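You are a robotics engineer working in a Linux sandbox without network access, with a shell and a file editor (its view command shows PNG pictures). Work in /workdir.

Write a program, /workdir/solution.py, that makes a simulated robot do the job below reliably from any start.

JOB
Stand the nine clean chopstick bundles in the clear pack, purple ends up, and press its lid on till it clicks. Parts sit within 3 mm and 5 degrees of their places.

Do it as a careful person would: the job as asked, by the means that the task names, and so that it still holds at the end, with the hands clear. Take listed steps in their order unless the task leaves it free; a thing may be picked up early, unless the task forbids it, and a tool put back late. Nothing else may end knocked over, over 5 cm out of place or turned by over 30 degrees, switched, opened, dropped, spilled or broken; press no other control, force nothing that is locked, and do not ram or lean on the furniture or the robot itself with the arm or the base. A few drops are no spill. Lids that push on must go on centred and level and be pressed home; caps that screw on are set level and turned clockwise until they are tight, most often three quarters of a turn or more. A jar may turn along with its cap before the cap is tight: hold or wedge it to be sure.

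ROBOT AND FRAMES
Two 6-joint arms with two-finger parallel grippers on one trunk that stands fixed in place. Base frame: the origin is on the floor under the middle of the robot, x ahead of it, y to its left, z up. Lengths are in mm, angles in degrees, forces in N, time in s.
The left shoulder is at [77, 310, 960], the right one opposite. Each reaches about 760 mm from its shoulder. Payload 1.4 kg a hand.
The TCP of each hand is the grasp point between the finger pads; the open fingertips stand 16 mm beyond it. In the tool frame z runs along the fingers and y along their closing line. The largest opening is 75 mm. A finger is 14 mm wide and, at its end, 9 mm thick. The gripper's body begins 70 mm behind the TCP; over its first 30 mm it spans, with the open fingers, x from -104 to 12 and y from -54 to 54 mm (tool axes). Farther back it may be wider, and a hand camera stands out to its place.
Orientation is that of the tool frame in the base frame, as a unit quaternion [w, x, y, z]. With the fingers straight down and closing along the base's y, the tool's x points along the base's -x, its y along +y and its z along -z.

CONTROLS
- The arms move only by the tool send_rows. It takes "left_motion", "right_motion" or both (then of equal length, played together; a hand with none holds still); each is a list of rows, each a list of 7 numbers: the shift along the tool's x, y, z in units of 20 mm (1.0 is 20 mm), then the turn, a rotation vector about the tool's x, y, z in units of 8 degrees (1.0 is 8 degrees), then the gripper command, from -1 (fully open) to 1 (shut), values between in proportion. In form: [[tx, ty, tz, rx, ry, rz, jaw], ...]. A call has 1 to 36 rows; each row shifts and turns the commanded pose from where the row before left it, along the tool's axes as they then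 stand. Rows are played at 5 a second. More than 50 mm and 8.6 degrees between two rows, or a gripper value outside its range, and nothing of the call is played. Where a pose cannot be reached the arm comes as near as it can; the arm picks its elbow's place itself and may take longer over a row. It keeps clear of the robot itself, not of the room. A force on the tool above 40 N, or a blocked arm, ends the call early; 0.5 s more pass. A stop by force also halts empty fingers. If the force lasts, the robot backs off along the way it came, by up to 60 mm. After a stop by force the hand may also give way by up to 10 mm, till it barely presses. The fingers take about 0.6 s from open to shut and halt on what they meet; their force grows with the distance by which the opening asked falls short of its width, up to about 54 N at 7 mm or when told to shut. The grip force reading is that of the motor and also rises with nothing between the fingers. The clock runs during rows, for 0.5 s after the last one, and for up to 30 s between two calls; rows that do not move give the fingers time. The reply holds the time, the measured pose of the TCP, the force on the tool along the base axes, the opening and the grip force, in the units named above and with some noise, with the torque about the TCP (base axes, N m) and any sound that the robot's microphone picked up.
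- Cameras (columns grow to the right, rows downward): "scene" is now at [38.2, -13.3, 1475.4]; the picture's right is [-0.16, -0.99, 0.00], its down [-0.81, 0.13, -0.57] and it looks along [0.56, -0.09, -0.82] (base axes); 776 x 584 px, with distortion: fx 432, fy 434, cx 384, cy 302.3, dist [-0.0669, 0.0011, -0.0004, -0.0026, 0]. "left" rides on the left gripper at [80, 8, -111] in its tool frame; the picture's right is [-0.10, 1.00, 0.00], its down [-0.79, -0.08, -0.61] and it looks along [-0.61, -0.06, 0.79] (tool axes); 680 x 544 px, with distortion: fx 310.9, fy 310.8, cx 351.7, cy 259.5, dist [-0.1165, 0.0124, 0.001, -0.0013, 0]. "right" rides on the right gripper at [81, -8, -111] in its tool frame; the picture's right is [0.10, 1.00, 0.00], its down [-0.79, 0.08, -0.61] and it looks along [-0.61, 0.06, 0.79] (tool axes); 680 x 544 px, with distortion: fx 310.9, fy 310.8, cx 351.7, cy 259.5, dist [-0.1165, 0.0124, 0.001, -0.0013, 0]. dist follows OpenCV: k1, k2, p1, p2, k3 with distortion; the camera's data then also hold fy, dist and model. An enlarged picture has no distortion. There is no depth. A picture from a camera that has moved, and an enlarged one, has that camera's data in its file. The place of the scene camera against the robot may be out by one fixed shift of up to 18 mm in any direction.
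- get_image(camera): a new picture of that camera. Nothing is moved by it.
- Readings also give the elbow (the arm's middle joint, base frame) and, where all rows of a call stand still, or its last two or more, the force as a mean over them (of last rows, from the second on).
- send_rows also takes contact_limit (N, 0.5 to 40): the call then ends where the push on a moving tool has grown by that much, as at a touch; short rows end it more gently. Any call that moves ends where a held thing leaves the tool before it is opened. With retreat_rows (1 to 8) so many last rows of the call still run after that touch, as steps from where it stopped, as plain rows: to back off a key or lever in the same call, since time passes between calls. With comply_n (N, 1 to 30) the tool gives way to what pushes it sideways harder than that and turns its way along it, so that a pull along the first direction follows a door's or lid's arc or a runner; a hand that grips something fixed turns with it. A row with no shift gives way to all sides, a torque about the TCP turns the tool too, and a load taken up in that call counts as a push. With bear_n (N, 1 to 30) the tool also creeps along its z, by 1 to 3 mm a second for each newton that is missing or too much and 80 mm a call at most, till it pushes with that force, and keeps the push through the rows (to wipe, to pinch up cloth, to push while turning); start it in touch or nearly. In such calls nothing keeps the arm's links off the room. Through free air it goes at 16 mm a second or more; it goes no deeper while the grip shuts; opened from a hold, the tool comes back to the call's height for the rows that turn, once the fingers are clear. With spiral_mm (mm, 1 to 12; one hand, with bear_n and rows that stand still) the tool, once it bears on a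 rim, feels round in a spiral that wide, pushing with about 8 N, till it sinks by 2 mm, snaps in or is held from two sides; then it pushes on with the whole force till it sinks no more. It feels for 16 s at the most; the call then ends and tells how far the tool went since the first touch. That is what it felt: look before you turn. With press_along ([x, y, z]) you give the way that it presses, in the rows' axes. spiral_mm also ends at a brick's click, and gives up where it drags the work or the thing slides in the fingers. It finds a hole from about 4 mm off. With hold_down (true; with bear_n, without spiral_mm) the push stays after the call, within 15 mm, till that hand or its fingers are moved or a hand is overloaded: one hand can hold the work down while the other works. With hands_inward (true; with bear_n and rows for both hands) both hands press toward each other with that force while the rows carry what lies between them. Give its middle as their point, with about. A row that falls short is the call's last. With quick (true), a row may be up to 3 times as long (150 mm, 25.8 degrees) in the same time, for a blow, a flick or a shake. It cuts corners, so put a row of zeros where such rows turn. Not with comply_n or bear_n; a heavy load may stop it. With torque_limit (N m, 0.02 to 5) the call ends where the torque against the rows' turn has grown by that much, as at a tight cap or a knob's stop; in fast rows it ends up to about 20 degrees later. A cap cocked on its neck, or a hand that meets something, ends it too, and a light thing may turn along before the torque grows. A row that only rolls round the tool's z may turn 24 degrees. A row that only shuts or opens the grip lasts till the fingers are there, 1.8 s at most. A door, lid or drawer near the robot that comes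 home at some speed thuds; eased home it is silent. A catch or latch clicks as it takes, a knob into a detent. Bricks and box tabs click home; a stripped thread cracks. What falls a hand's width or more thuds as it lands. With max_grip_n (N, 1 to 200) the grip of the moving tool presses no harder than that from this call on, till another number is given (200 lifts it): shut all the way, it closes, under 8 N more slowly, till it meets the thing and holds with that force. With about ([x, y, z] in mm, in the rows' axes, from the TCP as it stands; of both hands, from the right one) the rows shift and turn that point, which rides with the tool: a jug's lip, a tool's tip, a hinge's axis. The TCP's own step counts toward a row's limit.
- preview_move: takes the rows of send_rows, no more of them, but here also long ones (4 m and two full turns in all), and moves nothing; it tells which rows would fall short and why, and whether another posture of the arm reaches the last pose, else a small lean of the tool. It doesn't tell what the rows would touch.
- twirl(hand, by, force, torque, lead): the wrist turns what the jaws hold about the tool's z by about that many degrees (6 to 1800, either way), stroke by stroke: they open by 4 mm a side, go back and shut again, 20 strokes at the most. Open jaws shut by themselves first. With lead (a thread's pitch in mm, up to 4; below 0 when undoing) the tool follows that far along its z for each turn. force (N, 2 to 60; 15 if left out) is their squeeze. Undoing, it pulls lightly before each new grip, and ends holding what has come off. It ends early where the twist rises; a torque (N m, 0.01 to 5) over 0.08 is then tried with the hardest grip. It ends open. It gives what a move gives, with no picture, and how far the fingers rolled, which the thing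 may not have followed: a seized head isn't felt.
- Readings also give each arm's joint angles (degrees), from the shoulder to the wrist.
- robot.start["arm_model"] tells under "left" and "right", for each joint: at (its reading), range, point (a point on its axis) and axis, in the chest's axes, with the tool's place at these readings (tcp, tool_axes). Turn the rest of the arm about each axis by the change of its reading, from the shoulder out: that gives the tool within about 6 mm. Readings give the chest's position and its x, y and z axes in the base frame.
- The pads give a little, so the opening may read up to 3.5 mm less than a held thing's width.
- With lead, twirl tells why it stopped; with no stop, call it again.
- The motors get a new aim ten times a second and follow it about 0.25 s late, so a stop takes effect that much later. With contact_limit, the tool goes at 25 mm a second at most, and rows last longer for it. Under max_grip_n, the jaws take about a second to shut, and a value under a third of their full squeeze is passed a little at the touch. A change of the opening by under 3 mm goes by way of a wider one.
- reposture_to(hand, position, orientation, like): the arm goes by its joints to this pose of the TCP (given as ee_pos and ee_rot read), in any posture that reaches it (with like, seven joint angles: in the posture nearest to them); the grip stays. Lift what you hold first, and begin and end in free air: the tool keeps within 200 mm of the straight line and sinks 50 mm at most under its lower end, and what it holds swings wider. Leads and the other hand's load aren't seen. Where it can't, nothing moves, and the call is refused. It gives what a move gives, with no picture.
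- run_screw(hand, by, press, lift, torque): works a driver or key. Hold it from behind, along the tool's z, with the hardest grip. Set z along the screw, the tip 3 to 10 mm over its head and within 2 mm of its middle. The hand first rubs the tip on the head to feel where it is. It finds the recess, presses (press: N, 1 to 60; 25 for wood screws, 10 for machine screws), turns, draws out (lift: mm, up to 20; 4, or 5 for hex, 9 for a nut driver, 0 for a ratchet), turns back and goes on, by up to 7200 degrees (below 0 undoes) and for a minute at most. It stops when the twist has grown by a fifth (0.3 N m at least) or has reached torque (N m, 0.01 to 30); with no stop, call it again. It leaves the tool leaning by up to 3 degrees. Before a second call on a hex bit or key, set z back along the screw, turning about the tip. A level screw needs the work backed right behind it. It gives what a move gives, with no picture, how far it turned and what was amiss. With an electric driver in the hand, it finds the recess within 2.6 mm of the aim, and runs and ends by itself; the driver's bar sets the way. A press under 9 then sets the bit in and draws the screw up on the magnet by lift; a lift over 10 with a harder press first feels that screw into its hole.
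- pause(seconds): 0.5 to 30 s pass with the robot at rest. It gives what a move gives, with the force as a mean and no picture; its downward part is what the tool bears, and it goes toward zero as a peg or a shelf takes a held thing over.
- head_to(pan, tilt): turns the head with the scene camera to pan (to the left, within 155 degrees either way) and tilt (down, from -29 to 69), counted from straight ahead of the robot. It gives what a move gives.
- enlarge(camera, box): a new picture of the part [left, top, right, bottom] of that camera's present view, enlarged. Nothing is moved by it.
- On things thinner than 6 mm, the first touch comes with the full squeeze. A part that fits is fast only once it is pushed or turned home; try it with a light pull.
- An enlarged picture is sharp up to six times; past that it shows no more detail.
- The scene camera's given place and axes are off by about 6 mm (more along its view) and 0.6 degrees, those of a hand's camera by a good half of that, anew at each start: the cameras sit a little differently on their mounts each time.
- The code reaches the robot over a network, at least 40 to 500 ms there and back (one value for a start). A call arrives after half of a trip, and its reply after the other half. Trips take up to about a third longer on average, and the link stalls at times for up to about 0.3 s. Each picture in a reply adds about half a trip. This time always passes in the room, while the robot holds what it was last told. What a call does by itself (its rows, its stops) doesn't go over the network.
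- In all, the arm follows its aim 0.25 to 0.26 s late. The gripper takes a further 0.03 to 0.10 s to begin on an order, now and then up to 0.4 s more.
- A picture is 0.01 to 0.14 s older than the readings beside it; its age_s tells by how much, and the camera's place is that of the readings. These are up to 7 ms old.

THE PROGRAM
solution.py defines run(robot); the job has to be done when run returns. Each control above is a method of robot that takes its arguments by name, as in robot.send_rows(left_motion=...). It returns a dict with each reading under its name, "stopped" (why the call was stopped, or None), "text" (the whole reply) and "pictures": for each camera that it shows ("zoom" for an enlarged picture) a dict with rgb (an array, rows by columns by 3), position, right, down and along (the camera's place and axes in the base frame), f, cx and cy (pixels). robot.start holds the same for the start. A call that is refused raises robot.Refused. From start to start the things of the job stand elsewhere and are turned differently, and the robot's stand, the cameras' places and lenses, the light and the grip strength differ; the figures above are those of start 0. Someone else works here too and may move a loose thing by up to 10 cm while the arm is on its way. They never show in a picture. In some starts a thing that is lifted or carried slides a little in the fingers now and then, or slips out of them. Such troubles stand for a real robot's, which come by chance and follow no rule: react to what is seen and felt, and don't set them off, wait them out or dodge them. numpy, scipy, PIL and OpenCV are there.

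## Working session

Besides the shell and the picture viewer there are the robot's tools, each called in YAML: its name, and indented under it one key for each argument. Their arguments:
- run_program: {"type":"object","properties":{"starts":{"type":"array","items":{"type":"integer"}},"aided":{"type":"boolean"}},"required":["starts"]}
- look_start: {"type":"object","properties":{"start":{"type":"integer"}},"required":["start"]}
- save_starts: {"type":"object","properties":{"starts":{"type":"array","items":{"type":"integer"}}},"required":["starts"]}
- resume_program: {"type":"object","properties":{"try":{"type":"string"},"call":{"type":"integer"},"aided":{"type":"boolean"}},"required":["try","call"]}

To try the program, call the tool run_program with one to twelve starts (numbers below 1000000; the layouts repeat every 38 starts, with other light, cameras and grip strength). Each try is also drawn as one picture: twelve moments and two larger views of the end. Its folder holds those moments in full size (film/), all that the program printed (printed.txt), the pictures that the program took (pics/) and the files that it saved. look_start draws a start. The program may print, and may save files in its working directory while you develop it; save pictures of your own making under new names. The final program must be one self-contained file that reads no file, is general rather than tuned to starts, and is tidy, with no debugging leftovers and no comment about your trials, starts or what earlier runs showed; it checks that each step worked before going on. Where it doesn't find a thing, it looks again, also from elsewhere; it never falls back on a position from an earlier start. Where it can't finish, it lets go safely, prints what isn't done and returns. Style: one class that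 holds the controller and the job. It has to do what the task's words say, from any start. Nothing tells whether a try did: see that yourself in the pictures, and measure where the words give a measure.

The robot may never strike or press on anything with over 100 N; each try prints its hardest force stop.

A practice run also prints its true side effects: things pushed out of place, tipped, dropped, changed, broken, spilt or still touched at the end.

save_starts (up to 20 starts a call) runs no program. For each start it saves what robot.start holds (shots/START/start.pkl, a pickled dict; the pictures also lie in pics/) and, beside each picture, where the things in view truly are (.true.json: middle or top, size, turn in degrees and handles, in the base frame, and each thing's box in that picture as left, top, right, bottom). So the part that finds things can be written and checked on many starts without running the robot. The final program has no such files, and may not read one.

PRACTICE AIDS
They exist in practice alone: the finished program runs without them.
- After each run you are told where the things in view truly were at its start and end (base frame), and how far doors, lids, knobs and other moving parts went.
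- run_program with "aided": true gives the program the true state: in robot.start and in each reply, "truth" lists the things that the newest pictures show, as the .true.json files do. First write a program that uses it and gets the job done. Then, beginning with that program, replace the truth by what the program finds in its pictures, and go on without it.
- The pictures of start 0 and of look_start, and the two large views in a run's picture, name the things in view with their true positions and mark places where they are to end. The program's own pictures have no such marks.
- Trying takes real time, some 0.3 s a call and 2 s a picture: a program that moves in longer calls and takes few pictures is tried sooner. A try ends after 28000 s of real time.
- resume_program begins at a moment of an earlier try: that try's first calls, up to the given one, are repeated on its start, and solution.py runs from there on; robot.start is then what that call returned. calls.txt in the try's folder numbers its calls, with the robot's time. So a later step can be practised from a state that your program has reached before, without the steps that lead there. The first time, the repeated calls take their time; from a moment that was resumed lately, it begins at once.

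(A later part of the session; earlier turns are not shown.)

```bash
cd /workdir; cat src/a_head.py src/b_edges.py src/c_core.py
```

```text
"""Stands nine chopstick bundles in their pack, purple ends up, and presses the lid on.

Lengths are in mm and angles in degrees. A pose is a 4 x 4 matrix in the base frame.
A bundle's z points to its purple end and its x runs across the flat sleeves.
The pack and the lid have their origin on the table, z up, and the lid's x along its tab.
"""
import itertools
from functools import lru_cache, partial

import cv2
import numpy as np
from scipy import ndimage
from scipy.interpolate import BPoly
from scipy.spatial.transform import Rotation

SIGN = {'left': 1.0, 'right': -1.0}
OTHER = {'left': 'right', 'right': 'left'}
TABLE = 740.0
PITCH = 31.0            # from cell to cell
DIVIDER_TOP = 129.0     # heights above the table
PACK_RIM = 148.0
PACK_FLOOR = 12.0
LID_SEAT = 126.0
LID_HEIGHT = 132.5      # without its tab
TAB = np.array([28.0, 2.0, 16.2])       # half sizes
CARDS = 320.0           # how far behind the pack the instruction cards stand
FRONT = 135.0           # how far before it the table ends
HALF_LENGTH = 120.0     # of a bundle
EMPTY = 1.3             # shut fingers that read less than this hold nothing
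PATIENCE = 12           # setbacks in a row before the job is given up
SAG = np.array([0.05, 0.08, 0.23, 0.85])        # how far the joints yield unread, for each N m
DROOP = np.array([0, 0, -2, 0, -1, 0])          # of an arm as a whole, against its readings
LEVERS = np.array([[4, 0, -0.75, 0, 0, 0], [0, -1.5, 0, 0, 0, 0], [0, -0.5, 0, 0, 0, 0]])
PLAY = [0.4] * 3 + [0.1] * 3                    # what no model of the arm foretells
JOINT_RANGE = [-95, -80, 38, -82, -82, -112], [95, 110, 168, 82, 82, 112]
LOOKOUTS = [((30, 150, 30), (-15, -30), (65, 55, 45)),      # targets by the pack, with headings and dips
            ((20, 290, 10), (0, 15, -15), (70, 60, 50)),
            ((30, 120, 60), (-70, -55), (50, 40)),
            ((130, 0, 110), (-40, -30, -50), (45, 35, 55))]
X, Y, Z = np.eye(3)
inv = np.linalg.inv
norm = np.linalg.norm


def turn(vector):
    """The matrix of a rotation vector, or of each of many."""
    if np.ndim(vector) == 1:
        return cv2.Rodrigues(np.radians(np.asarray(vector, float)))[0]
    return Rotation.from_rotvec(vector, degrees=True).as_matrix()


def pose(place=(0, 0, 0), axes=np.eye(3)):
    T = np.zeros(max(np.shape(place)[:-1], np.shape(axes)[:-2]) + (4, 4))
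    T[..., :3, :3], T[..., :3, 3], T[..., 3, 3] = axes, place, 1
    return T


def nudge(step):
    """The pose for three shifts and a rotation vector."""
    step = np.asarray(step)
    return pose(step[..., :3], turn(step[..., 3:]))


def gap(A, B):
    """The step that leads from pose A to pose B, along A's axes."""
    D = inv(A) @ B
    return np.concatenate([D[..., :3, 3], Rotation.from_matrix(D[..., :3, :3]).as_rotvec(degrees=True)], -1)


def carry(T, points):
    return (np.insert(np.asarray(points, float), 3, 1, -1) @ np.swapaxes(T, -1, -2))[..., :3]


def unit(vectors):
    return vectors / (norm(vectors, axis=-1, keepdims=True) + 1e-12)


def pointing(heading, dip, roll=0):
    """Tool axes for fingers that point along a heading and dip below the level."""
    return turn(Z * heading) @ turn(Y * (90 + dip)) @ turn(Z * roll)


def box(T, x, y, z):
    """A solid, as its middle's pose and its half sizes, from three spans along T's axes."""
    spans = np.array([x, y, z], float)
    return T @ pose(spans.mean(1)), np.abs(np.diff(spans)[:, 0]) / 2


def grid(*spans):
    """Points about 2 mm apart, from a span or a single value for each axis."""
    steps = [np.linspace(np.min(span), np.max(span), int(np.ptp(span) / 2) + 1) for span in spans]
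    return np.stack(np.meshgrid(*steps), -1).reshape(-1, 3)


def links(side, q):
    """The tool's pose, and the four points from shoulder to wrist, at these joint angles."""
    swing, shoulder, elbow, pitch, yaw, roll = np.transpose(q)[..., None]
    axes, place, points = turn(Z * swing), np.array([60, 300 * SIGN[side], 960]), []
    for bend, link in zip((0, shoulder, elbow - 90, pitch), ([20, 0, 0], [0, 0, 264], [245, 0, 60], [74, 0, 0])):
        axes = axes @ turn(Y * bend)
        place = place + axes @ link
        points.append(place)
    axes = axes @ turn(Z * yaw) @ turn(Y * 90) @ turn(Z * roll)
    return pose(place + axes @ [44, 0, 166.3], axes), np.stack(points, -2)


def joints(side, T):
    """The joint angles for a tool pose, and how far they keep from their limits."""
    upper, fore = 264, np.hypot(245, 60)
    x, y, z = (carry(T, [-44, 0, -166.3]) - [60, 300 * SIGN[side], 960]).T
    swing = np.degrees(np.arctan2(y, x))
    ahead, aside, above = np.moveaxis(turn(Z * -swing[..., None]) @ T[..., :3, :3], (-2, -1), (0, 1))
    dip = np.arctan2(-above[2], ahead[2])
    out, up = np.hypot(x, y) - 20 - 74 * np.cos(dip), z + 74 * np.sin(dip)
    span = np.hypot(out, up)
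    bend = np.arccos(np.clip((span ** 2 - upper ** 2 - fore ** 2) / (2 * upper * fore), -1, 1))
    shoulder = np.degrees(np.arctan2(out, up) - np.arctan2(fore * np.sin(bend), upper + fore * np.cos(bend)))
    elbow = np.degrees(bend + np.arctan2(60, 245))
    pitch = np.degrees(dip) + 90 - shoulder - elbow
    yaw = np.degrees(np.arcsin(np.clip(aside[2], -1, 1)))
    below = -ahead * np.sin(dip) - above * np.cos(dip)
    roll = np.degrees(np.arctan2(-below[1], below[0]))
    margin = np.min([118 - shoulder, shoulder + 88, 175 - elbow, upper + fore - span - 4,
                     88 - abs(pitch), 88 - abs(yaw), 118 - abs(roll), 100 - abs(swing)], 0)
    return np.transpose([swing, shoulder, elbow, pitch, yaw, roll]), margin


def curve(stations, shares):
    """Points of a smooth curve from the first station to the last, bent toward those between."""
    return BPoly(np.array(stations)[:, None], [0, 1])(shares)


def sweep(side, stations):
    """Tool poses, one row apart, while the joints ease along a curve of angles."""
    shares = np.linspace(0, 1, 25)
    angles = curve(stations, shares)
    poses = links(side, angles)[0]
    steps = gap(poses[:-1], poses[1:])
    paces = [norm(steps[:, :3], axis=1) / 40, norm(steps[:, 3:], axis=1) / 7, np.abs(np.diff(angles.T)).max(0) / 6]
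    rows = np.cumsum([0, *np.max(paces, 0) + 1e-6])
    marks = np.cumsum(np.convolve(np.ones(int(rows[-1]) + 1), np.ones(4)))
    return list(links(side, curve(stations, np.interp(marks / marks[-1] * rows[-1], rows, shares)))[0])


def weight_torques(side, q):
    """Roughly what the arm's weight asks of its second to fifth joint, in N m."""
    T, P = links(side, q)
    across = turn(Z * q[0]) @ Y
    axes = [across, across, across, np.cross(unit(P[3] - P[2]), across)]
    places = np.array([(P[0] + P[1]) / 2, (P[1] + P[2]) / 2, P[3], P[3] + T[:3, :3] @ [6, 0, 58]])
    weights = np.array([1.2, 1.0, 0.4, 0.95])[:, None] * -9.8e-3 * Z
    return np.array([np.cross(places[j:] - P[j], weights[j:]).sum(0) @ axes[j] for j in range(4)])


def hand_solids(T, opening):
    half = opening / 2
    solids = [box(T, (-104, 12), (-max(half + 17, 44), max(half + 17, 44)), (-100, -70)),
              box(T, (-82, -6), (-38, 38), (-200, -100)), box(T, (10, 96), (-22, 22), (-135, -97))]
    for way in (1, -1):
        for back, thick, span in ((10, 10, (-4, 16)), (32, 13, (-30, -4)), (70, 16, (-70, -30))):
            solids.append(box(T, (-back, 7), (way * half, way * (half + thick)), span))
    return solids


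def bones(side, T):
    """Points down the middle of an arm from its elbow to its fingers, which keep within 50 mm of them."""
    points = links(side, joints(side, T)[0])[1]
    forearm = np.moveaxis(np.linspace(points[..., 1, :], points[..., 2, :], 7), 0, -2)
    hand = [[-44, 0, -166], [-75, 0, -90], [-15, 0, -90], [65, 0, -111], [-15, 0, -25]]
    return np.concatenate([forearm, points[..., 2:, :].mean(-2, keepdims=True), carry(T, hand)], -2)


def arm_solids(side, T):
    q = joints(side, T)[0]
    P, across, solids = links(side, q)[1], turn(Z * q[0]) @ Y, []
    for a, b, r in zip(P, P[1:], (45, 42, 34)):
        along = unit(b - a)
        solids.append(box(pose(a, np.c_[along, across, np.cross(along, across)]),
                          (-r, norm(b - a) + r), (-r, r), (-r, r)))
    return solids


def thing_solids(kind, T):
    if kind == 'pack':
        return [box(T, (-52, 52), (-52, 52), (0, PACK_RIM)), box(T, (-63, 63), (-63, 63), (0, 42))]
    if kind == 'lid':
        return [box(T, (-52, 52), (-52, 52), (0, LID_HEIGHT)), box(T, (-28, 28), (-2, 2), (LID_HEIGHT, 165))]
    return [box(T, (-12, 12), (-13, 13), (-HALF_LENGTH, HALF_LENGTH))]


def cloud(solids):
    """Points that fill the solids."""
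    points = []
    for T, half in solids:
        steps = [np.linspace(-h, h, 2 + int(h / 14)) for h in half]
        points.append(carry(T, np.stack(np.meshgrid(*steps), -1).reshape(-1, 3)))
    return np.vstack(points)


def clearance(points, solids):
    """How far each point is from the nearest solid; below zero inside one."""
    frames, halves = (np.array(part, np.float32) for part in zip(*solids))
    local = inv(frames)[:, :3] @ np.float32(np.insert(np.reshape(points, (-1, 3)), 3, 1, 1).T)
    beyond = np.abs(local) - halves[..., None]
    distances = np.sqrt(np.square(np.maximum(beyond, 0)).sum(1)) + np.minimum(beyond.max(1), 0)
    return distances.min(0).reshape(np.shape(points)[:-1])


def hidden(points, eye, solids):
    """Which points lie behind a solid, as seen from the eye."""
    frames, halves = map(np.array, zip(*solids))
    start = (eye - frames[:, None, :3, 3]) @ frames[:, :3, :3]
    ray = (points - eye) @ frames[:, :3, :3] + 1e-9
    a, b = (-halves[:, None] - start) / ray, (halves[:, None] - start) / ray
    enter, leave = np.minimum(a, b).max(2), np.maximum(a, b).min(2)
    return ((enter < leave) & (enter > 0) & (enter < 0.985)).any(0)


def camera_pose(shot):
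    u, _, v = np.linalg.svd(np.c_[shot['right'], shot['down'], shot['along']])
    return pose(shot['position'], u @ v)


def project(view, eye, points):
    """The pixels of points in a view whose camera has the pose eye."""
    x, y, z = np.moveaxis((points - eye[:3, 3]) @ eye[:3, :3], -1, 0)
    x, y = x / np.maximum(z, 1), y / np.maximum(z, 1)
    k1, k2, p1, p2 = view['dist'][:4]
    r = np.minimum(x * x + y * y, 4)
    gain = 1 + k1 * r + k2 * r * r
    bent = [x * gain + 2 * p1 * x * y + p2 * (r + 2 * x * x), y * gain + p1 * (r + 2 * y * y) + 2 * p2 * x * y]
    return np.stack(bent, -1) * view['focal'] + view['centre']


def sample(image, pixels):
    """A one-channel image at these pixels; NaN outside it."""
    flat = np.float32(pixels).reshape(-1, 2)
    padded = np.pad(flat, ((0, 1024 - len(flat) % 1024), (0, 0))).reshape(-1, 1024, 2)
    values = cv2.remap(image, padded, None, cv2.INTER_LINEAR, borderValue=np.nan)
    return values.ravel()[:len(flat)].reshape(pixels.shape[:-1])


def layers(rgb):
    """How bright, dark, purple, red, warm and wooden each pixel is."""
    red, green, blue = np.moveaxis(np.log(cv2.GaussianBlur(np.float32(rgb), (0, 0), 0.7) + 12), 2, 0)
    purple = np.minimum((red + blue) / 2 - green, 2 * (blue - green) + 0.15)
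    return {'bright': np.float32(rgb[..., 0]) / max(np.percentile(rgb[..., 0], 99), 100).astype(np.float32),
            'dark': np.float32(np.median(green) - green),
            'purple': np.clip(np.minimum(purple, 2 * (red - green) + 0.1) * 3, -0.1, 1),
            'red': red - green,
            'warm': np.clip((red - blue) * 2.5, -0.6, 0.5),
            'wood': np.clip(np.minimum(red - green, green - blue) * 4 - 0.3, 0, 1)}


def strokes(start, end, outward, count):
    """Points along a straight edge, each followed by the edge's direction and its outward normal."""
    points = np.linspace(start, end, count)
    return np.c_[points, np.tile(np.r_[unit(np.subtract(end, start)), outward], (count, 1))]


def find_edges(profiles, offsets, pixel, is_line):
    """Where each profile falls from bright to dark, or has a thin line, and whether it clearly does."""
    step = offsets[1] - offsets[0]
    blur = max(0.8, 0.8 * pixel / step)
    strength = -2.5 * blur ** (1 + is_line) * ndimage.gaussian_filter1d(
        profiles, blur, axis=1, order=1 + is_line, mode='nearest')
    best = np.clip((strength * np.exp(-0.4 * (offsets / offsets[-1]) ** 2)).argmax(1), 1, len(offsets) - 2)
    before, peak, after = (strength[np.arange(len(best)), best + i] for i in (-1, 0, 1))
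    shift = np.clip(0.5 * (before - after) / np.minimum(before - 2 * peak + after, -1e-9), -1, 1)
    return offsets[best] + shift * step, (peak > 0.04) & (best > 1) & (best < len(offsets) - 2)


def pack_outlines(eye, thing):
    """Like the other outlines: for each part, the layer in which its edges show from this eye, and these edges."""
    lines = [strokes(a * 44 + b * offset + Z * DIVIDER_TOP, -a * 44 + b * offset + Z * DIVIDER_TOP, b, 18)
             for a, b in ((X, Y), (Y, X)) for offset in (-PITCH / 2, PITCH / 2)]
    return {'grid': ('bright', lines)}


def lid_outlines(eye, thing):
    middle, tab, near, far, corners = Z * (LID_HEIGHT + TAB[2]), [], [], [], []
    for a, b in itertools.combinations([X, -X, Y, -Y, Z, -Z], 2):
        if a @ b == 0 and (a @ (eye - middle - a * TAB) > 0) != (b @ (eye - middle - b * TAB) > 0):
            edge, along = middle + (a + b) * TAB, np.cross(a, b) * (TAB - 1.5)
            tab.append(strokes(edge - along, edge + along, a + b, int(norm(along) / 2.5) + 1))
    for out, along in ((X, Y), (-X, Y), (Y, X), (-Y, X)):
        facing = out @ eye > 52
        for height, way in ((0.3, -1), (11.5, 1)):
            if abs(out @ unit(eye - out * 52)) > 0.25:
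                (near if facing else far).append(
                    strokes(out * 52 + along * 46 + Z * height, out * 52 - along * 46 + Z * height, Z * way, 12))
        if facing and abs(along @ eye) < out @ eye:
            corners += [strokes(out * 52 + way * 52 + Z * 2, out * 52 + way * 52 + Z * 10, way, 5)
                        for way in (along, -along) if way @ eye < 52]
    return {'tab': ('purple', tab), 'corners': ('dark', corners), 'near rim': ('dark', near),
            'far rim': ('warm', [] if thing['hand'] else far)}


def bundle_outlines(eye, thing):
    corners = np.array([[x, y, 0] for x, y in itertools.product((-1, 1), (-1, 1))])
    corners = np.vstack([corners * [10, 13.1, 0], corners * [12.3, 8, 0]])
    bearing = np.cross(unit(corners - eye * [1, 1, 0]), unit(-eye * [1, 1, 0]))[:, 2]
    rims = corners[[bearing.argmin(), bearing.argmax()]]
    face, facing = 10 * np.sign(eye[0]), abs(eye[0]) > 0.8 * abs(eye[1])

    def silhouette(first, last, count):
        return [strokes(rim + Z * first, rim + Z * last, unit(rim - rims.mean(0)), count) for rim in rims]

    def end(way, face):
        return [strokes([face, -9, 120.3 * way], [face, 9, 120.3 * way], Z * way, 8)] * int(facing)

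    flank = 12.5 * np.sign(eye[1])
    cuff = [strokes([12.3 * np.sign(eye[0]), -9, 80], [12.3 * np.sign(eye[0]), 9, 80], -Z, 8) if facing
            else strokes([-10, flank, 80], [10, flank, 80], -Z, 8)]
    if thing['hand']:
< truncated lines 316-393 >
...layer], project(view, view['eye'], points)) for view in views])
    return np.nansum(values, 0) / (1 + np.isfinite(values).sum(0, dtype=np.float32))


def streaks(image):
    """The direction of the lines at each pixel, as the cosine and sine of its double; less where they are faint."""
    down, across = np.gradient(image)
    cosine, sine, strength = (cv2.GaussianBlur(product, (0, 0), 1.5) for product in (
        down ** 2 - across ** 2, -2 * down * across, down ** 2 + across ** 2))
    return {'cosine': cosine / (strength + 3e-4), 'sine': sine / (strength + 3e-4)}


def grain(views, poses):
    """How well the lines in the views run along bundles at these poses."""
    points, values = carry(poses, rings(11, *range(-110, 111, 20))), []
    for view in views:
        pixels = project(view, view['eye'], points)
        x, y = np.moveaxis(unit(project(view, view['eye'], points + poses[:, None, :3, 2]) - pixels), -1, 0)
        values.append(sample(view['cosine'], pixels) * (x * x - y * y) + sample(view['sine'], pixels) * 2 * x * y)
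    return np.mean(np.nansum(values, 0) / (1 + np.isfinite(values).sum(0)), 1)


def blank(views, solid, **values):
    """Paints over what a known solid accounts for in these layers."""
    for view, layer in itertools.product(views, values):
        outline = cv2.convexHull(np.int32(project(view, view['eye'], cloud([solid]))))
        cv2.fillConvexPoly(view[layer], outline, values[layer])


def tab_grip(heading, dip):
    """The pose, in the lid's frame, of a tool that holds the tab."""
    return pose(Z * (LID_HEIGHT + 18.5), pointing(heading, dip))


def lying(place, heading):
    """The pose of a bundle that lies flat on the table, its purple end along the heading."""
    return pose([*place[:2], TABLE + 12.5], turn(Z * heading) @ np.c_[Z, -Y, X])


class Packer:
    """The job, with one joint estimate of where the things are and of how far off the arms and cameras read."""

    def __init__(self, robot):
        self.robot = robot
        self.read, self.opening, self.clicked, self.closed = {}, {}, False, False
        self.setbacks, self.searching = 0, False
        self.take(robot.start)
        self.lens = {side: inv(self.read[side]) @ camera_pose(robot.start['pictures'][side]) for side in SIGN}
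        self.state, self.cover, self.slot = np.zeros(0), np.zeros((0, 0)), {}
        self.things = {}
        self.random = np.random.default_rng(0)
        self.command = dict(self.read)
        self.jaw = {side: -1.0 for side in SIGN}
        self.restart('scene', [9] * 3 + [0.7] * 3)
        for side in SIGN:
            self.restart(side, [0.5, 0.7, 0.8, 3.2, 2.2, 2.2] + [0.06, 0.06, 0.15, 0.25] + [3.5] * 3 + [0.5] * 3)
            self.restart(side + ' camera', [2.5] * 3 + [0.3] * 3)
            self.restart(side + ' play', PLAY)

    # ------------------------------------------------------------------ what is known

    def restart(self, name, spread):
        """Sets a part of the state to zero, with this uncertainty."""
        if name not in self.slot:
            self.slot[name] = np.arange(len(spread)) + len(self.state)
            self.state, self.cover = np.pad(self.state, (0, len(spread))), np.pad(self.cover, (0, len(spread)))
        self.fade(name, spread, 0)

    def fade(self, name, spread, keep):
        """Keeps only a share of what is known of a part of the state."""
        part = self.slot[name]
        self.state[part] *= keep
        self.cover[part] *= keep
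        self.cover[:, part] *= keep
        self.cover[part, part] += (1 - keep ** 2) * np.square(spread)

    def doubt(self, name, spread):
        self.cover[self.slot[name], self.slot[name]] += np.square(spread)

    def take(self, reply):
        """Keeps the readings of a reply."""
        self.reply = reply
        self.clicked |= any(sound in str(reply.get('heard')) for sound in ('snap', 'click'))
        for side in SIGN:
            axes = Rotation.from_quat(np.roll(reply[side + '_ee_rot'], -1)).as_matrix()
            self.read[side] = pose(reply[side + '_ee_pos'], axes)
            self.opening[side] = reply[side + '_gripper_width']

    def hand(self, side, read=None):
        """Where the tool truly is at a reading."""
        read = self.read[side] if read is None else read
        q = joints(side, read)[0]
        error = self.state[self.slot[side]]
        sag = np.r_[0, (error[6:10] + SAG) * weight_torques(side, q), 0]
        mount = pose([60, 300 * SIGN[side], 960])
        arm = mount @ nudge(DROOP + error[10:] + error[3:6] @ LEVERS) @ inv(mount) @ links(side, q + error[:6] + sag)[0]
        return arm @ inv(links(side, q)[0]) @ read @ nudge(self.state[self.slot[side + ' play']])

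    def eye(self, view):
        """Where a view's camera truly is."""
        name = view['camera']
        if name == 'scene':
            error = self.state[self.slot[name]]
            return pose(view['pose'][:3, 3] + error[:3], turn(error[3:]) @ view['pose'][:3, :3])
        tool = self.hand(name, view['pose'] @ inv(self.lens[name]))
        return tool @ self.lens[name] @ nudge(self.state[self.slot[name + ' camera']])

    def where(self, name):
        thing = self.things[name]
        anchor = self.hand(thing['hand']) if thing['hand'] else thing['anchor']
        return anchor @ nudge(self.state[self.slot[name]]) @ thing['pose']

    def note(self, name, kind, T, spread=(6, 6, 0.3, 0.2, 0.2, 3)):
        """Records a thing that rests at about this pose."""
        self.things[name] = {'kind': kind, 'hand': None, 'anchor': pose(T[:3, 3]), 'pose': pose(axes=T[:3, :3])}
        self.restart(name, spread)

    def held(self, name):
        """The pose of a held thing in its tool's frame."""
        return nudge(self.state[self.slot[name]]) @ self.things[name]['pose']

    def held_by(self, *sides):
        return [name for name, thing in self.things.items() if thing['hand'] in sides]

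    def named(self, *kinds):
        return [name for name, thing in self.things.items() if thing['kind'] in kinds]

    def resting(self):
        return [name for name in self.named(*OUTLINES) if not self.things[name]['hand']]

    def solids(self, without=()):
        """The things and the arms as boxes; during a search also the space in which a lost thing may be."""
        solids = [box(pose(), (-400, 160), (-420, 420), (0, 895)), box(pose(), (-100, 20), (-60, 60), (0, 1400))]
        if 'pack' in self.things:
            pack = self.where('pack')
            solids.append(box(pack, (CARDS, CARDS + 300), (-700, 700), (0, 270)))
            if self.searching and 'lost' not in without:
                solids += [box(pack, (-min(r, FRONT), r), (-r, r), (0, top))
                           for r, top in ((CARDS, 150), (120, 240), (60, 410))]
        for name, thing in self.things.items():
            if name not in without:
                solids += thing_solids(thing['kind'], self.where(name))
        for side in set(SIGN) - set(without):
            solids += hand_solids(self.hand(side), self.opening[side]) + arm_solids(side, self.read[side])
        return solids

    # ------------------------------------------------------------------ seeing

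    def picture(self, camera, around=None):
        """A new view; an enlarged one if points are given that it has to show."""
        if around is None:
            reply = self.robot.get_image(camera=camera)
        else:
            pixels = project(self.whole, self.eye(self.whole), around)
            size = np.array(self.whole['bright'].shape[::-1])
            half = size * np.clip(np.ptp(pixels, axis=0) / size, 1 / 6, 1).max() / 2
            middle = np.clip((pixels.min(0) + pixels.max(0)) / 2, half, size - half)
            reply = self.robot.enlarge(camera=camera, box=[int(v) for v in np.r_[middle - half, middle + half]])
        shot = reply['pictures'][camera if around is None else 'zoom']
        if camera in SIGN:
            self.read[camera] = camera_pose(shot) @ inv(self.lens[camera])
        return dict(layers(np.asarray(shot['rgb'])), camera=camera, pose=camera_pose(shot),
                    focal=[shot['f'], shot.get('fy', shot['f'])], centre=[shot['cx'], shot['cy']],
                    dist=shot.get('dist', np.zeros(4)))

    def linearise(self, function, parts):
        """A pose, and how it shifts and turns about the origin with each number of the state."""
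        T = function()
        slopes = np.zeros((6, len(self.state)))
        for i in np.concatenate([self.slot[part] for part in parts]):
            self.state[i] += 1e-3
            D = function() @ inv(T)
            self.state[i] -= 1e-3
            slopes[:, i] = np.r_[D[:3, 3], D[2, 1], D[0, 2], D[1, 0]] / 1e-3
        return T, slopes

    def sightings(self, views, names):
        """For each view and thing, the points of its edges that should show."""
        def arm(side):
            return [side, side + ' play'] if side in SIGN else []

        poses = {name: self.linearise(lambda: self.where(name), [name] + arm(self.things[name]['hand']))
                 for name in names}
        solids = self.solids(without=[*names, 'lost'])
        own = {name: thing_solids(self.things[name]['kind'], poses[name][0]) for name in names}
        for view in views:
            camera = view['camera']
            parts = arm(camera) + [camera + ' camera' if camera in SIGN else camera]
            eye, eye_slopes = self.linearise(lambda: self.eye(view), parts)
            for name, (T, slopes) in poses.items():
                others = solids + [solid for other in names if other != name for solid in own[other]]
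                thing = self.things[name]
                for part, (layer, edge) in OUTLINES[thing['kind']](carry(inv(T), eye[:3, 3]), thing).items():
                    edge = np.vstack(edge + [np.zeros((0, 9))])
                    if not len(edge):
                        continue
                    points = carry(T, edge[:, :3])
                    across = unit(np.cross(points - eye[:3, 3], edge[:, 3:6] @ T[:3, :3].T))
                    across *= np.sign(np.sum(across * (edge[:, 6:] @ T[:3, :3].T), 1, keepdims=True) + 1e-9)
                    shown = np.isfinite(sample(view[layer], project(view, eye, points)))
                    shown &= ~hidden(points, eye[:3, 3], others)
                    if shown.any():
                        yield dict(name=name, part=part, view=view, eye=eye, image=view[layer], is_line=part == 'grid',
                                   points=points[shown], across=across[shown], slopes=slopes - eye_slopes)

    def search(self, views, names, cover):
        """Jumps to the one of many likely states whose outlines fit the views best."""
        steps = self.random.multivariate_normal(np.zeros(len(cover)), cover, 3000, method='eigh')
        score = np.zeros(len(steps))
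        for seen in self.sightings(views, names):
            if not seen['is_line']:
                twist = (steps @ seen['slopes'].T)[:, None]
                points = seen['points'] + twist[..., :3] + np.cross(twist[..., 3:], seen['points'])
                image = cv2.GaussianBlur(seen['image'], (0, 0), 1.5)
                inner, outer = (sample(image, project(seen['view'], seen['eye'], points + seen['across'] * d))
                                for d in (-5, 5))
                score += np.nansum(inner - outer, 1)
        self.state += steps[score.argmax()]

    def measure(self, views, names, reaches=(5, 3, 2, 2), rough=False):
        """Corrects the state by the edges of these things. Gives the share of each one's edges that fits."""
        before, firmness = self.state.copy(), inv(self.cover)
        for share in (1.6, 0.4, 0.1) if rough else ():
            self.search(views, names, self.cover * share)
        for reach in reaches:
            slopes, misses, noise, found, owner = [np.zeros((0, len(before)))], [], [], [], []
            for seen in self.sightings(views, names):
                points, across = seen['points'], seen['across']
                pixel = norm(points - seen['eye'][:3, 3], axis=1) / seen['view']['focal'][0]
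                offsets = np.linspace(-1, 1, 41) * (reach + 1.5 * np.median(pixel))
                profiles = sample(seen['image'], project(
                    seen['view'], seen['eye'], points[:, None] + across[:, None] * offsets[:, None]))
                miss, clear = find_edges(np.nan_to_num(profiles), offsets, np.median(pixel), seen['is_line'])
                slopes.append(np.c_[across, np.cross(points, across)] @ seen['slopes'])
                misses += list(miss)
                noise += list(np.maximum(np.hypot(0.35, 0.35 * pixel), reach / 5))
                found += list(clear & np.isfinite(profiles).all(1))
                owner += [(seen['name'], seen['part'])] * len(points)
            slopes, misses, noise, found = np.vstack(slopes), np.array(misses), np.array(noise), np.array(found, bool)
            step = np.zeros(len(before))
            for _ in range(10):
                weight = 0.2 * found / noise ** 2 / (1 + ((misses - slopes @ step) / noise) ** 2) ** 1.5
                firmer = firmness + slopes.T @ (slopes * weight[:, None])
                step = np.linalg.solve(firmer, slopes.T @ (weight * misses) - firmness @ (self.state - before))
            self.state += step
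        self.cover = inv(firmer)
        fits = found & (np.abs(misses - slopes @ step) < 2 * noise)
        shares = {name: {} for name in names}
        for name, part in set(owner):
            mine = np.array([o == (name, part) for o in owner])
            if mine.sum() >= 6:
                shares[name][part] = fits[mine].mean()
        return shares

    def scan(self, view, score, angles, middle, size):
        """Searches the table for a pattern of strips. Gives its matches, best first, as (score, place, angle)."""
        x, y = np.meshgrid(*[np.arange(-s / 2, s / 2, 2) + m for m, s in zip(middle, size)], indexing='ij')
        eye, flats = self.eye(view), {}

        def strip(layer, height, start, end, width):
            if (layer, height) not in flats:
                points = np.stack([x, y, np.full_like(x, TABLE + height)], -1)
                flats[layer, height] = np.nan_to_num(sample(view[layer], project(view, eye, points)))
            kernel = np.zeros((141, 141), np.uint8)
            ends = [np.int32((turn(Z * angle)[:2, :2] @ p / 2 + 70)[::-1] * 16).tolist() for p in (start, end)]
            cv2.line(kernel, *ends, 255, max(1, width // 2 - 1), cv2.LINE_AA, 4)
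            return cv2.filter2D(flats[layer, height], -1, np.float32(kernel) / kernel.sum())

        best, turned = np.full(x.shape, -np.inf), np.zeros(x.shape)
        for angle in angles:
            value = score(strip)
            turned[value > best] = angle
            best = np.maximum(best, value)
        peaks = np.nonzero(best == ndimage.maximum_filter(best, 15))
        return sorted(zip(best[peaks], np.c_[x[peaks], y[peaks]].tolist(), turned[peaks]), reverse=True)
```

```bash
cd /workdir; cat src/d_move.py src/e_survey.py
```

```text
    # ------------------------------------------------------------------ moving

    def aim(self, side, goal):
        """The reading at which the tool truly is at the goal."""
        read = goal
        for _ in range(3):
            read = goal @ inv(self.hand(side, read)) @ read
        return read

    def play(self, side, path, may_stop=False):
        """Sends a hand's command through these poses, and checks that it still has what it held."""
        before = self.read[side]
        for first in range(0, len(path), 36):
            poses = np.array([self.command[side], *path[first:first + 36]])
            steps = gap(poses[:-1], poses[1:]) / ([20] * 3 + [8] * 3)
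            self.take(self.robot.send_rows(**{side + '_motion': np.insert(steps, 6, self.jaw[side], 1).tolist()}))
            short = self.reply['stopped'] or 'out of reach' in self.reply['text']
            self.command[side] = self.read[side] if short else poses[-1]
            if short:
                break
        moved = norm(gap(before, self.read[side]) / ([200] * 3 + [40] * 3))
        self.fade(side + ' play', PLAY, np.exp(-moved - 0.05))
        for name in self.held_by(*SIGN):
            holder = self.things[name]['hand']
            if self.opening[holder] < EMPTY or holder == side and 'left the tool' in str(self.reply['stopped']):
                raise RuntimeError('the %s slipped out of the fingers' % self.things.pop(name)['kind'])
        if self.reply['stopped'] and not may_stop:
            raise RuntimeError('a move was ' + self.reply['stopped'])

    def glide(self, side, command, step, **options):
        """Takes the command to another along a straight line."""
        change = gap(self.command[side], command)
        count = int(max(norm(change[:3]) / step, norm(change[3:]) / min(step / 3, 7))) + 1
        self.play(side, self.command[side] @ nudge(np.linspace(0, change, count + 1)[1:]), **options)

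    def shift(self, side, vector, step=10, **options):
        self.glide(side, pose(vector) @ self.command[side], step, **options)

    def straight(self, side, goal, step=25, **options):
        """Moves the tool straight to a goal, keeping the offset by which the command has to lead it."""
        self.glide(side, self.aim(side, goal) @ inv(self.read[side]) @ self.command[side], step, **options)

    def settle(self, side, goal, within=1.5, tries=3):
        for _ in range(tries):
            error = gap(self.hand(side), goal)
            if norm(error[:3]) < within and norm(error[3:]) < within:
                return
            self.straight(side, goal)

    def room(self, side, without=(), opening=None):
        """A function that tells how far this arm and its load keep from all else, with the tool at a pose."""
        load = [name for name in self.held_by(side) if name not in without]
        parts = hand_solids(pose(), self.opening[side] if opening is None else opening)
        for name in load:
            parts += thing_solids(self.things[name]['kind'], self.held(name))
        points, others = cloud(parts), self.solids(without=[side, *load, *without])
        floor = TABLE - 12 * (np.arange(len(points)) >= len(cloud(parts[:3])))

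        def room(T):
            body = carry(T, points)
            return min(clearance(body, others).min(), clearance(bones(side, T)[:9], others).min() - 50,
                       np.min(body[:, 2] - floor))
        return room

    def peril(self, places):
        """How badly a thing would land from these places: from high up, by an edge, on the pack or out of reach."""
        x, y, z = np.moveaxis(places - self.where('pack')[:3, 3], -1, 0)
        risks = [(40 - x) / 30, (np.abs(y) - 230) / 40, (170 - np.hypot(x, y)) / 60, (places[..., 0] - 590) / 40]
        return z / 120 + np.maximum(risks, 0).sum(0)

    def route(self, side, goal, tries=300):
        """The joint angles that bend the arm's way to a pose so that it is free and short, or None."""
        room, start = self.room(side), self.hand(side)
        first, (last, margin) = joints(side, start)[0], joints(side, goal)
        wanted = min(30, room(start) - 4, room(goal) - 4)
        load = [self.held(name) for name in self.held_by(side)]
        for spread, slack in ((20, 0), (40, 0), (40, 0.2), (60, 0.2), (40, 0.4), (60, 0.4)) if margin > 0 else ():
            ways = np.repeat(np.linspace(first, last, 4)[:, None], tries, 1)
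            noise = self.random.normal(size=(2, tries, 6)) * np.linspace(0, spread, tries)[:, None]
            ways[1:3] = np.clip(ways[1:3] + noise, *JOINT_RANGE)
            angles = curve(ways, np.linspace(0, 1, 9))
            tools = links(side, angles.reshape(-1, 6))[0].reshape(9, tries, 4, 4)
            places = (tools @ (load + [pose()])[0])[..., :3, 3]
            steps = norm(np.diff(places, axis=0), axis=2) + norm(np.diff(angles, axis=0), axis=2)
            costs = np.sum(steps * (1 + self.peril((places[1:] + places[:-1]) / 2)) if load else steps, 0)
            for way in ways.swapaxes(0, 1)[costs.argsort()]:
                if all(room(T) > wanted - slack * abs(wanted) for T in self.random.permutation(sweep(side, way))):
                    return way[1:3]
        return None

    def travel(self, side, goal, bends=None):
        """Takes the arm to a pose through free air, and lets it come to rest."""
        bends = self.route(side, goal) if bends is None else bends
        if bends is None:
            raise RuntimeError('the %s arm finds no free way' % side)
        first, last = (joints(side, T)[0] for T in (self.command[side], self.aim(side, goal)))
        path = sweep(side, [first, *bends, last])
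        self.play(side, path + path[-1:] * 2)
        if norm(gap(self.hand(side), goal)[:3]) > 30:
            raise RuntimeError('the %s arm fell short' % side)

    def grip(self, side, opening):
        """Sets the fingers' opening; 0 shuts them on what is between them."""
        self.jaw[side] = float(1 - min(opening, 75) / 37.5)
        self.play(side, [self.command[side]] * 3)

    @staticmethod
    def parking(side):
        return pose([250, 480 * SIGN[side], 1030], pointing(35 * SIGN[side], 70))

    def park(self, side):
        if norm(gap(self.hand(side), self.parking(side))[:3]) > 40:
            self.travel(side, self.parking(side))

    # ------------------------------------------------------------------ finding the things

    def shade(self, views, name, layer, points):
        """A layer's values at those of a thing's points that show in the views."""
        points, others, values = carry(self.where(name), points), self.solids(without=[name]), []
        for view in views:
            eye = self.eye(view)
            values += list(sample(view[layer], project(view, eye, points[~hidden(points, eye[:3, 3], others)])))
        return np.array(values)[np.isfinite(values)]

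    def new_name(self):
        return next(name for name in map('bundle {}'.format, itertools.count()) if name not in self.things)

    def find_pack(self):
        for pan, tilt in ((-5, 58), (8, 52), (-18, 63)):
            self.take(self.robot.head_to(pan=pan, tilt=tilt))
            self.whole = self.picture('scene')
            for score, place, heading in self.scan(self.whole, pack_pattern, (-6, 0, 6), (450, 0), (500, 800))[:3]:
                self.note('pack', 'pack', pose([*place, TABLE], turn(Z * heading)), (30, 30, 0.3, 0.1, 0.1, 4))
                zoom = self.picture('scene', carry(self.where('pack'), [[-90, -110, 0], [90, 110, PACK_RIM]]))
                if self.measure([zoom], ['pack'], (8, 5, 3, 2, 2))['pack'].get('grid', 0) > 0.6:
                    return
                del self.things['pack']
        raise RuntimeError('the pack is not found')

    def find_bundles(self):
        """Finds the bundles that lie flat on the table, and tells the clean ones from the spoilt."""
        pack = self.where('pack')
        views = [self.picture('scene', carry(pack, [[-110, y - 190, 0], [290, y + 190, 0]])) for y in (-290, 0, 290)]
        matches = self.scan(self.whole, bundle_pattern, range(-90, 90, 3), pack[:2, 3] + [80, 0], (620, 1200))
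        for score, place, heading in matches[:16]:
            name = self.new_name()
            self.note(name, 'bundle', lying(place, heading))
            ends = [np.mean([0, *self.shade([self.whole], name, 'purple', grid(10, (-7, 7), (85 * end, 115 * end)))])
                    for end in (1, -1)]
            del self.things[name]
            if score > 0.15 and abs(ends[0] - ends[1]) > 0.1 and max(ends) > 0.15:
                self.note(name, 'bundle', lying(place, heading + 180 * (ends[1] > ends[0])), (8, 8, 0.3, 0.2, 0.2, 3))
        shares = self.measure(views, self.resting(), (8, 5, 3, 2, 2))
        for name in self.named('bundle'):
            face = self.shade(views, name, 'dark', grid(11, (-8, 8), (-112, 30)))
            stains = np.mean(face > np.percentile(face, 20) + 0.3) if len(face) else 1
            sides, band = shares[name].get('sides', 0), shares[name].get('band', 0.5)
            if sides < 0.25:
                del self.things[name]
            elif 4 * stains > sides + band / 2 - 0.5:
                self.things[name]['kind'] = 'spoilt'
        self.spare = len(self.named('spoilt'))

    def visit(self, side, target, headings, dips, distances):
        """Takes a hand to where its camera sees the target ahead of the fingers. Tells whether it could."""
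        room = self.room(side)
        for distance, heading, dip in itertools.product(distances, np.multiply(headings, SIGN[side]), dips):
            eye = target - pointing(heading, dip)[:, 2] * distance
            T = pose(eye, pointing(heading, dip + 14)) @ pose(-self.lens[side][:3, 3])
            bends = self.route(side, T) if joints(side, T)[1] > 6 and room(T) > 25 else None
            if bends is not None:
                self.travel(side, T, bends)
                return True
        return False

    def look_around(self):
        """Views of the table from the head and from several places of each hand, which also show how the arms err."""
        self.whole = self.picture('scene')
        views = [dict(self.whole, eye=self.eye(self.whole))]
        self.searching = True
        for side in SIGN:
            self.grip(side, 4)
            for (x, y, z), headings, dips in LOOKOUTS:
                target = carry(self.where('pack'), [x, y * SIGN[side], z] + self.random.normal(0, 4 * self.setbacks, 3))
                if self.visit(side, target, headings, dips, (380, 430, 480)):
                    view = self.picture(side)
                    self.measure([view], self.resting(), (8, 5, 3, 2), rough=True)
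                    views.append(dict(view, eye=self.eye(view)))
            self.park(side)
        self.searching = False
        return views

    def clues(self, view):
        """A view's purple and its bare table; neither is known where something black is in the way."""
        surface = carry(self.where('pack'), grid((-FRONT, 290), (-350, 350), 0)[::23])
        red, dark = (sample(view[layer], project(view, view['eye'], surface)) for layer in ('red', 'dark'))
        bare = red < np.nanmedian(red)
        red, dark = view['red'] - np.median(red[bare]), view['dark'] - np.median(dark[bare])
        black = ndimage.binary_opening(dark > 0.5, np.ones((15, 15))) & (view['purple'] < 0.25)
        found = dict(streaks(dark), purple=np.clip(2 * view['purple'], 0, 1),
                     table=np.clip(1.5 - np.maximum(red / 0.05, -dark / 0.25), 0, 1))
        return dict(view, **{layer: np.float32(np.where(black, np.nan, found[layer])) for layer in found})

    def likeness(self, look, kind, pack, poses, stride=1):
        """How much each of these poses looks like a thing of this kind; -1 where none could rest."""
        frame, half = thing_solids(kind, pose())[0]
        middle = (poses @ frame)[:, :3, 3] - pack
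        lowest = middle[:, 2] - np.abs(poses[:, 2, :3]) @ half
        support = np.where(norm(middle[:, :2], axis=1) > 130, 45, 270 if kind == 'lid' else 160)
        rests = (lowest > -14) & (lowest < support) & (middle[:, 0] > -FRONT - 10)
        if kind == 'bundle':
            axis = carry(poses, np.linspace(Z * -110, Z * 110, 5)) - pack
            rests &= (np.abs(axis) > [42, 42, 120]).any(2).all(1) | (np.abs(poses[:, 2, 2]) > 0.99)
        values = np.full(len(poses), -1.0)
        values[rests] = sum(weight * look(layer, carry(poses[rests], points[::stride])).mean(1)
                            for layer, weight, points in MARKS[kind])
        return values

    def candidates(self, clues, kind, count):
        """The poses, found from the purple places in space, that look most like a thing of this kind."""
        pack, fine = self.where('pack')[:3, 3], partial(evidence, clues)
        corner, anchor = pack - [260, 450, 0], purple_part(kind, pose())[0][:3, 3]
        space = np.moveaxis(np.mgrid[0:580:6, 0:880:6, 0:430:6], 0, -1) + corner
        volumes = {layer: fine(layer, space) for layer in ('purple', 'table')}
        spots = space.reshape(-1, 3)[np.argsort(volumes['table'] - volumes['purple'], axis=None)[:6000:3]]

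        def coarse(layer, points):
            return ndimage.map_coordinates(volumes[layer], np.moveaxis((points - corner) / 6, -1, 0), order=0)

        def worth(poses):
            return self.likeness(fine, kind, pack, poses) + (grain(clues, poses) if kind == 'bundle' else 0)

        seeds = []
        for axes in attitudes(kind):
            poses = pose(spots - axes @ anchor, axes)
            seeds += list(poses[self.likeness(coarse, kind, pack, poses, 5).argsort()[-12:]])
        seeds = np.array(seeds)[np.argsort(-self.likeness(coarse, kind, pack, np.array(seeds)))[:6000]]
        seeds = seeds[np.argsort(-worth(seeds))]
        for _ in range(count):
            T = seeds[0]
            for spread in (1, 1, 1, 0.7, 0.5, 0.3, 0.2):
                steps = self.random.normal(size=(100, 6)) * np.linspace(0, spread, 100)[:, None] * [4, 4, 4, 3, 3, 3]
                poses = T @ nudge(steps)
                T = poses[worth(poses).argmax()]
            yield T
            seeds = seeds[1:][norm(seeds[1:, :3, 3] - T[:3, 3], axis=1) > 30]

    def hunt(self, clues, kind, count):
        """Records up to so many more things of a kind, however they lie. Gives their names."""
        poses, names = np.array(list(self.candidates(clues, kind, 8 + 2 * count)) if count > 0 else []), []
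        for _ in range(count):
            values = self.likeness(partial(evidence, clues), kind, self.where('pack')[:3, 3], poses)
            if values.max() > 0.42:
                best = np.argmax((values > 0.42) * (1 + values + (grain(clues, poses) if kind == 'bundle' else 0)))
                names.append('lid' if kind == 'lid' else self.new_name())
                self.note_stray(names[-1], kind, poses[best])
                self.explain(clues, names[-1])
                poses = np.delete(poses, best, 0)
        return names

    def explain(self, clues, name):
        """Takes the clues away that a known thing accounts for."""
        kind, T = self.things[name]['kind'], self.where(name)
        blank(clues, purple_part(kind, T), purple=np.nan if kind in ('pack', 'standing') else 0)
        if kind != 'lid':
            blank(clues, thing_solids(kind, T)[0], cosine=np.nan, sine=np.nan)

    def note_stray(self, name, kind, T):
        """Records a thing at about this pose, and flat on the table if it is nearly so."""
        if kind == 'bundle':
            across = unit(np.cross(T[:3, 2], Z + 0.02 * X))
            T = pose(T[:3, 3], np.c_[np.cross(across, T[:3, 2]), across, T[:3, 2]])
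        frame, half = thing_solids(kind, T)[0]
        axis = np.abs(T[2, :3]).argmax()
        level = turn(np.degrees(np.cross(T[:3, axis] * np.sign(T[2, axis]), Z)))
        laying = pose([*frame[:2, 3], TABLE + half[axis]], level) @ pose(-frame[:3, 3])
        points = cloud([(frame, half)])
        if norm(carry(laying, points) - points, axis=1).max() < 9:
            self.note(name, kind, laying @ T, (4, 4, 0.5, 0.3, 0.3, 2))
        else:
            self.note(name, kind, T, (4, 4, 4, 2, 2, 2))
        self.things[name]['stray'] = True

    def stains(self, views, name):
        """The share of a bundle's white part that is yellow or brown."""
        points = np.vstack([rings(7, *range(-112, -70, 3)), rings(7, *range(-48, 30, 3))])
        warmth = self.shade(views, name, 'warm', points)
        return np.mean(warmth > np.percentile(warmth, 30) + 0.15) if len(warmth) else 1

    def survey(self):
        """Looks the table over, keeps the things that are still in their places and searches for the others."""
        views = self.look_around()
        clues = [self.clues(view) for view in views]
        for name in self.named('pack', 'standing'):
            self.explain(clues, name)
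        for name in self.named('lid', 'bundle', 'spoilt'):
            kind, T = 'lid' if name == 'lid' else 'bundle', self.where(name)
            if self.likeness(partial(evidence, clues), kind, self.where('pack')[:3, 3], T[None])[0] < 0.45:
                del self.things[name]
        for name in self.named('lid', 'bundle', 'spoilt'):
            self.explain(clues, name)
        found = self.hunt(clues, 'lid', 1 - len(self.named('lid')))
        strays = self.hunt(clues, 'bundle', 9 + self.spare - len(self.named('bundle', 'spoilt', 'standing')))
        if found + strays:
            self.measure(views, found + strays, (6, 4, 3, 2))
        surplus = max(0, len(self.named('bundle', 'standing')) - 9)
        for name in sorted(strays or self.named('bundle'), key=lambda name: -self.stains(views, name))[:surplus]:
            self.things[name]['kind'] = 'spoilt'
```

```bash
cd /workdir; cat src/b_edges.py | sed -n 38,130p
```

```text
        return [strokes([face, -9, 120.3 * way], [face, 9, 120.3 * way], Z * way, 8)] * int(facing)

    flank = 12.5 * np.sign(eye[1])
    cuff = [strokes([12.3 * np.sign(eye[0]), -9, 80], [12.3 * np.sign(eye[0]), 9, 80], -Z, 8) if facing
            else strokes([-10, flank, 80], [10, flank, 80], -Z, 8)]
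    if thing['hand']:
        return {'band': ('purple', silhouette(84, 112, 10)), 'cuff': ('purple', cuff),
                'top': ('purple', end(1, face if eye[2] < HALF_LENGTH else -face)),
                'body': ('warm', silhouette(-112, -10, 24) * int(eye[2] > 300)),
                'foot': ('warm', end(-1, face) * int(eye[2] > 300))}
    if thing.get('stray'):
        return {'band': ('purple', silhouette(86, 114, 5)), 'cuff': ('purple', cuff),
                'sides': ('warm', silhouette(-114, 72, 28))}
    sides = [strokes([face, 13.1 * way, -114], [face, 13.1 * way, 72], Y * way, 28) for way in (1, -1)
             if facing and eye[1] * way - 13 < 0.03 * abs(eye[0])]
    return {'band': ('purple', silhouette(86, 114, 5)), 'sides': ('bright', sides),
            'ends': ('bright', end(1, face) + end(-1, face))}


OUTLINES = {'pack': pack_outlines, 'lid': lid_outlines, 'bundle': bundle_outlines}


def bundle_pattern(strip):
    """A bright bar with dark flanks and ends."""
    body = [strip('bright', 22, (a, 0), (a + 100, 0), 18) for a in (-110, 10)]
    flanks = [strip('bright', 22, (-105, 19 * s), (105, 19 * s), 6) for s in (1, -1)]
    ends = [strip('bright', 22, (126 * s, 0), (134 * s, 0), 12) for s in (1, -1)]
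    return np.mean(body, 0) - 0.7 * np.max(flanks, 0) - 0.3 * np.mean(ends, 0)


def pack_pattern(strip):
    """Four thin bright dividers, crossed, behind a wooden bar."""
    lines = []
    for a, b in (np.eye(2), np.eye(2)[::-1]):
        for offset in (-PITCH / 2, PITCH / 2):
            on, *beside = (strip('bright', DIVIDER_TOP, a * 42 + b * (offset + d), -a * 42 + b * (offset + d), 2)
                           for d in (0, -5, 5))
            lines.append(on - np.max(beside, 0))
    return np.min(lines, 0) + np.mean(lines, 0) + 0.2 * strip('wood', 30, (-58, -55), (-58, 55), 10)


def rings(radius, *heights):
    return np.array([turn(Z * angle) @ [radius, 0, height] for height in heights for angle in range(0, 360, 60)])


def square(height):
    return np.array([turn(Z * angle) @ [52, y, height] for angle in range(0, 360, 90) for y in range(-45, 46, 15)])


def plate(xs, heights):
    return np.array([[x, 0, LID_HEIGHT + height] for x in xs for height in heights])


# Points of a thing, with how much it speaks for the thing if they look purple or show the bare table.
MARKS = {'bundle': [('purple', 1, rings(9, 85, 100, 115)), ('purple', -0.5, rings(7, 55, 72)),
                    ('purple', -0.25, rings(7, 132)), ('table', -2, rings(9, *range(-115, 116, 23))),
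                    ('table', 0.7, rings(21, *range(-100, 101, 40))), ('table', 0.2, rings(6, -134, 134))],
         'lid': [('purple', 0.35, plate((-24, -16, 16, 24), (3, 11, 20, 29))),
                 ('table', -0.35, plate((-24, -16, 16, 24), (3, 11, 20, 29))),
                 ('purple', -0.35, np.vstack([plate((-38, 38), (4, 16, 28)), plate((-20, 0, 20), (-11, 43))])),
                 ('purple', 1, square(6)), ('purple', -0.5, square(22)), ('purple', -0.5, square(-10)),
                 ('table', -0.3, square(6)), ('table', 0.15, square(22)), ('table', 0.15, square(-10))]}


def purple_part(kind, T):
    """The solid that holds a thing's purple label, tab or end."""
    if kind == 'pack':
        return box(T, (-54, 54), (-54, 54), (40, 120))
    if kind == 'lid':
        return box(T, (-30, 30), (-5, 5), (129, 168))
    return box(T, (-15, 15), (-15, 15), (76, 124))


def attitudes(kind):
    """The ways in which a thing may have come to rest."""
    dips, step, rolls = (range(-90, 61, 6), 6, [0]) if kind == 'bundle' else (
        (-90, -78, -66, -15, 0, 15), 10, range(0, 180, 10))
    return [pointing(heading, dip, roll) for dip in dips for roll in rolls
            for heading in np.arange(0, 360, step / max(np.cos(np.radians(dip)), 0.01))]


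def evidence(views, layer, points):
    """A layer's mean over the views in which the points show; less if these are few."""
    values = np.array([sample(view[layer], project(view, view['eye'], points)) for view in views])
    return np.nansum(values, 0) / (1 + np.isfinite(values).sum(0, dtype=np.float32))


def streaks(image):
    """The direction of the lines at each pixel, as the cosine and sine of its double; less where they are faint."""
    down, across = np.gradient(image)
    cosine, sine, strength = (cv2.GaussianBlur(product, (0, 0), 1.5) for product in (
        down ** 2 - across ** 2, -2 * down * across, down ** 2 + across ** 2))
    return {'cosine': cosine / (strength + 3e-4), 'sine': sine / (strength + 3e-4)}
```

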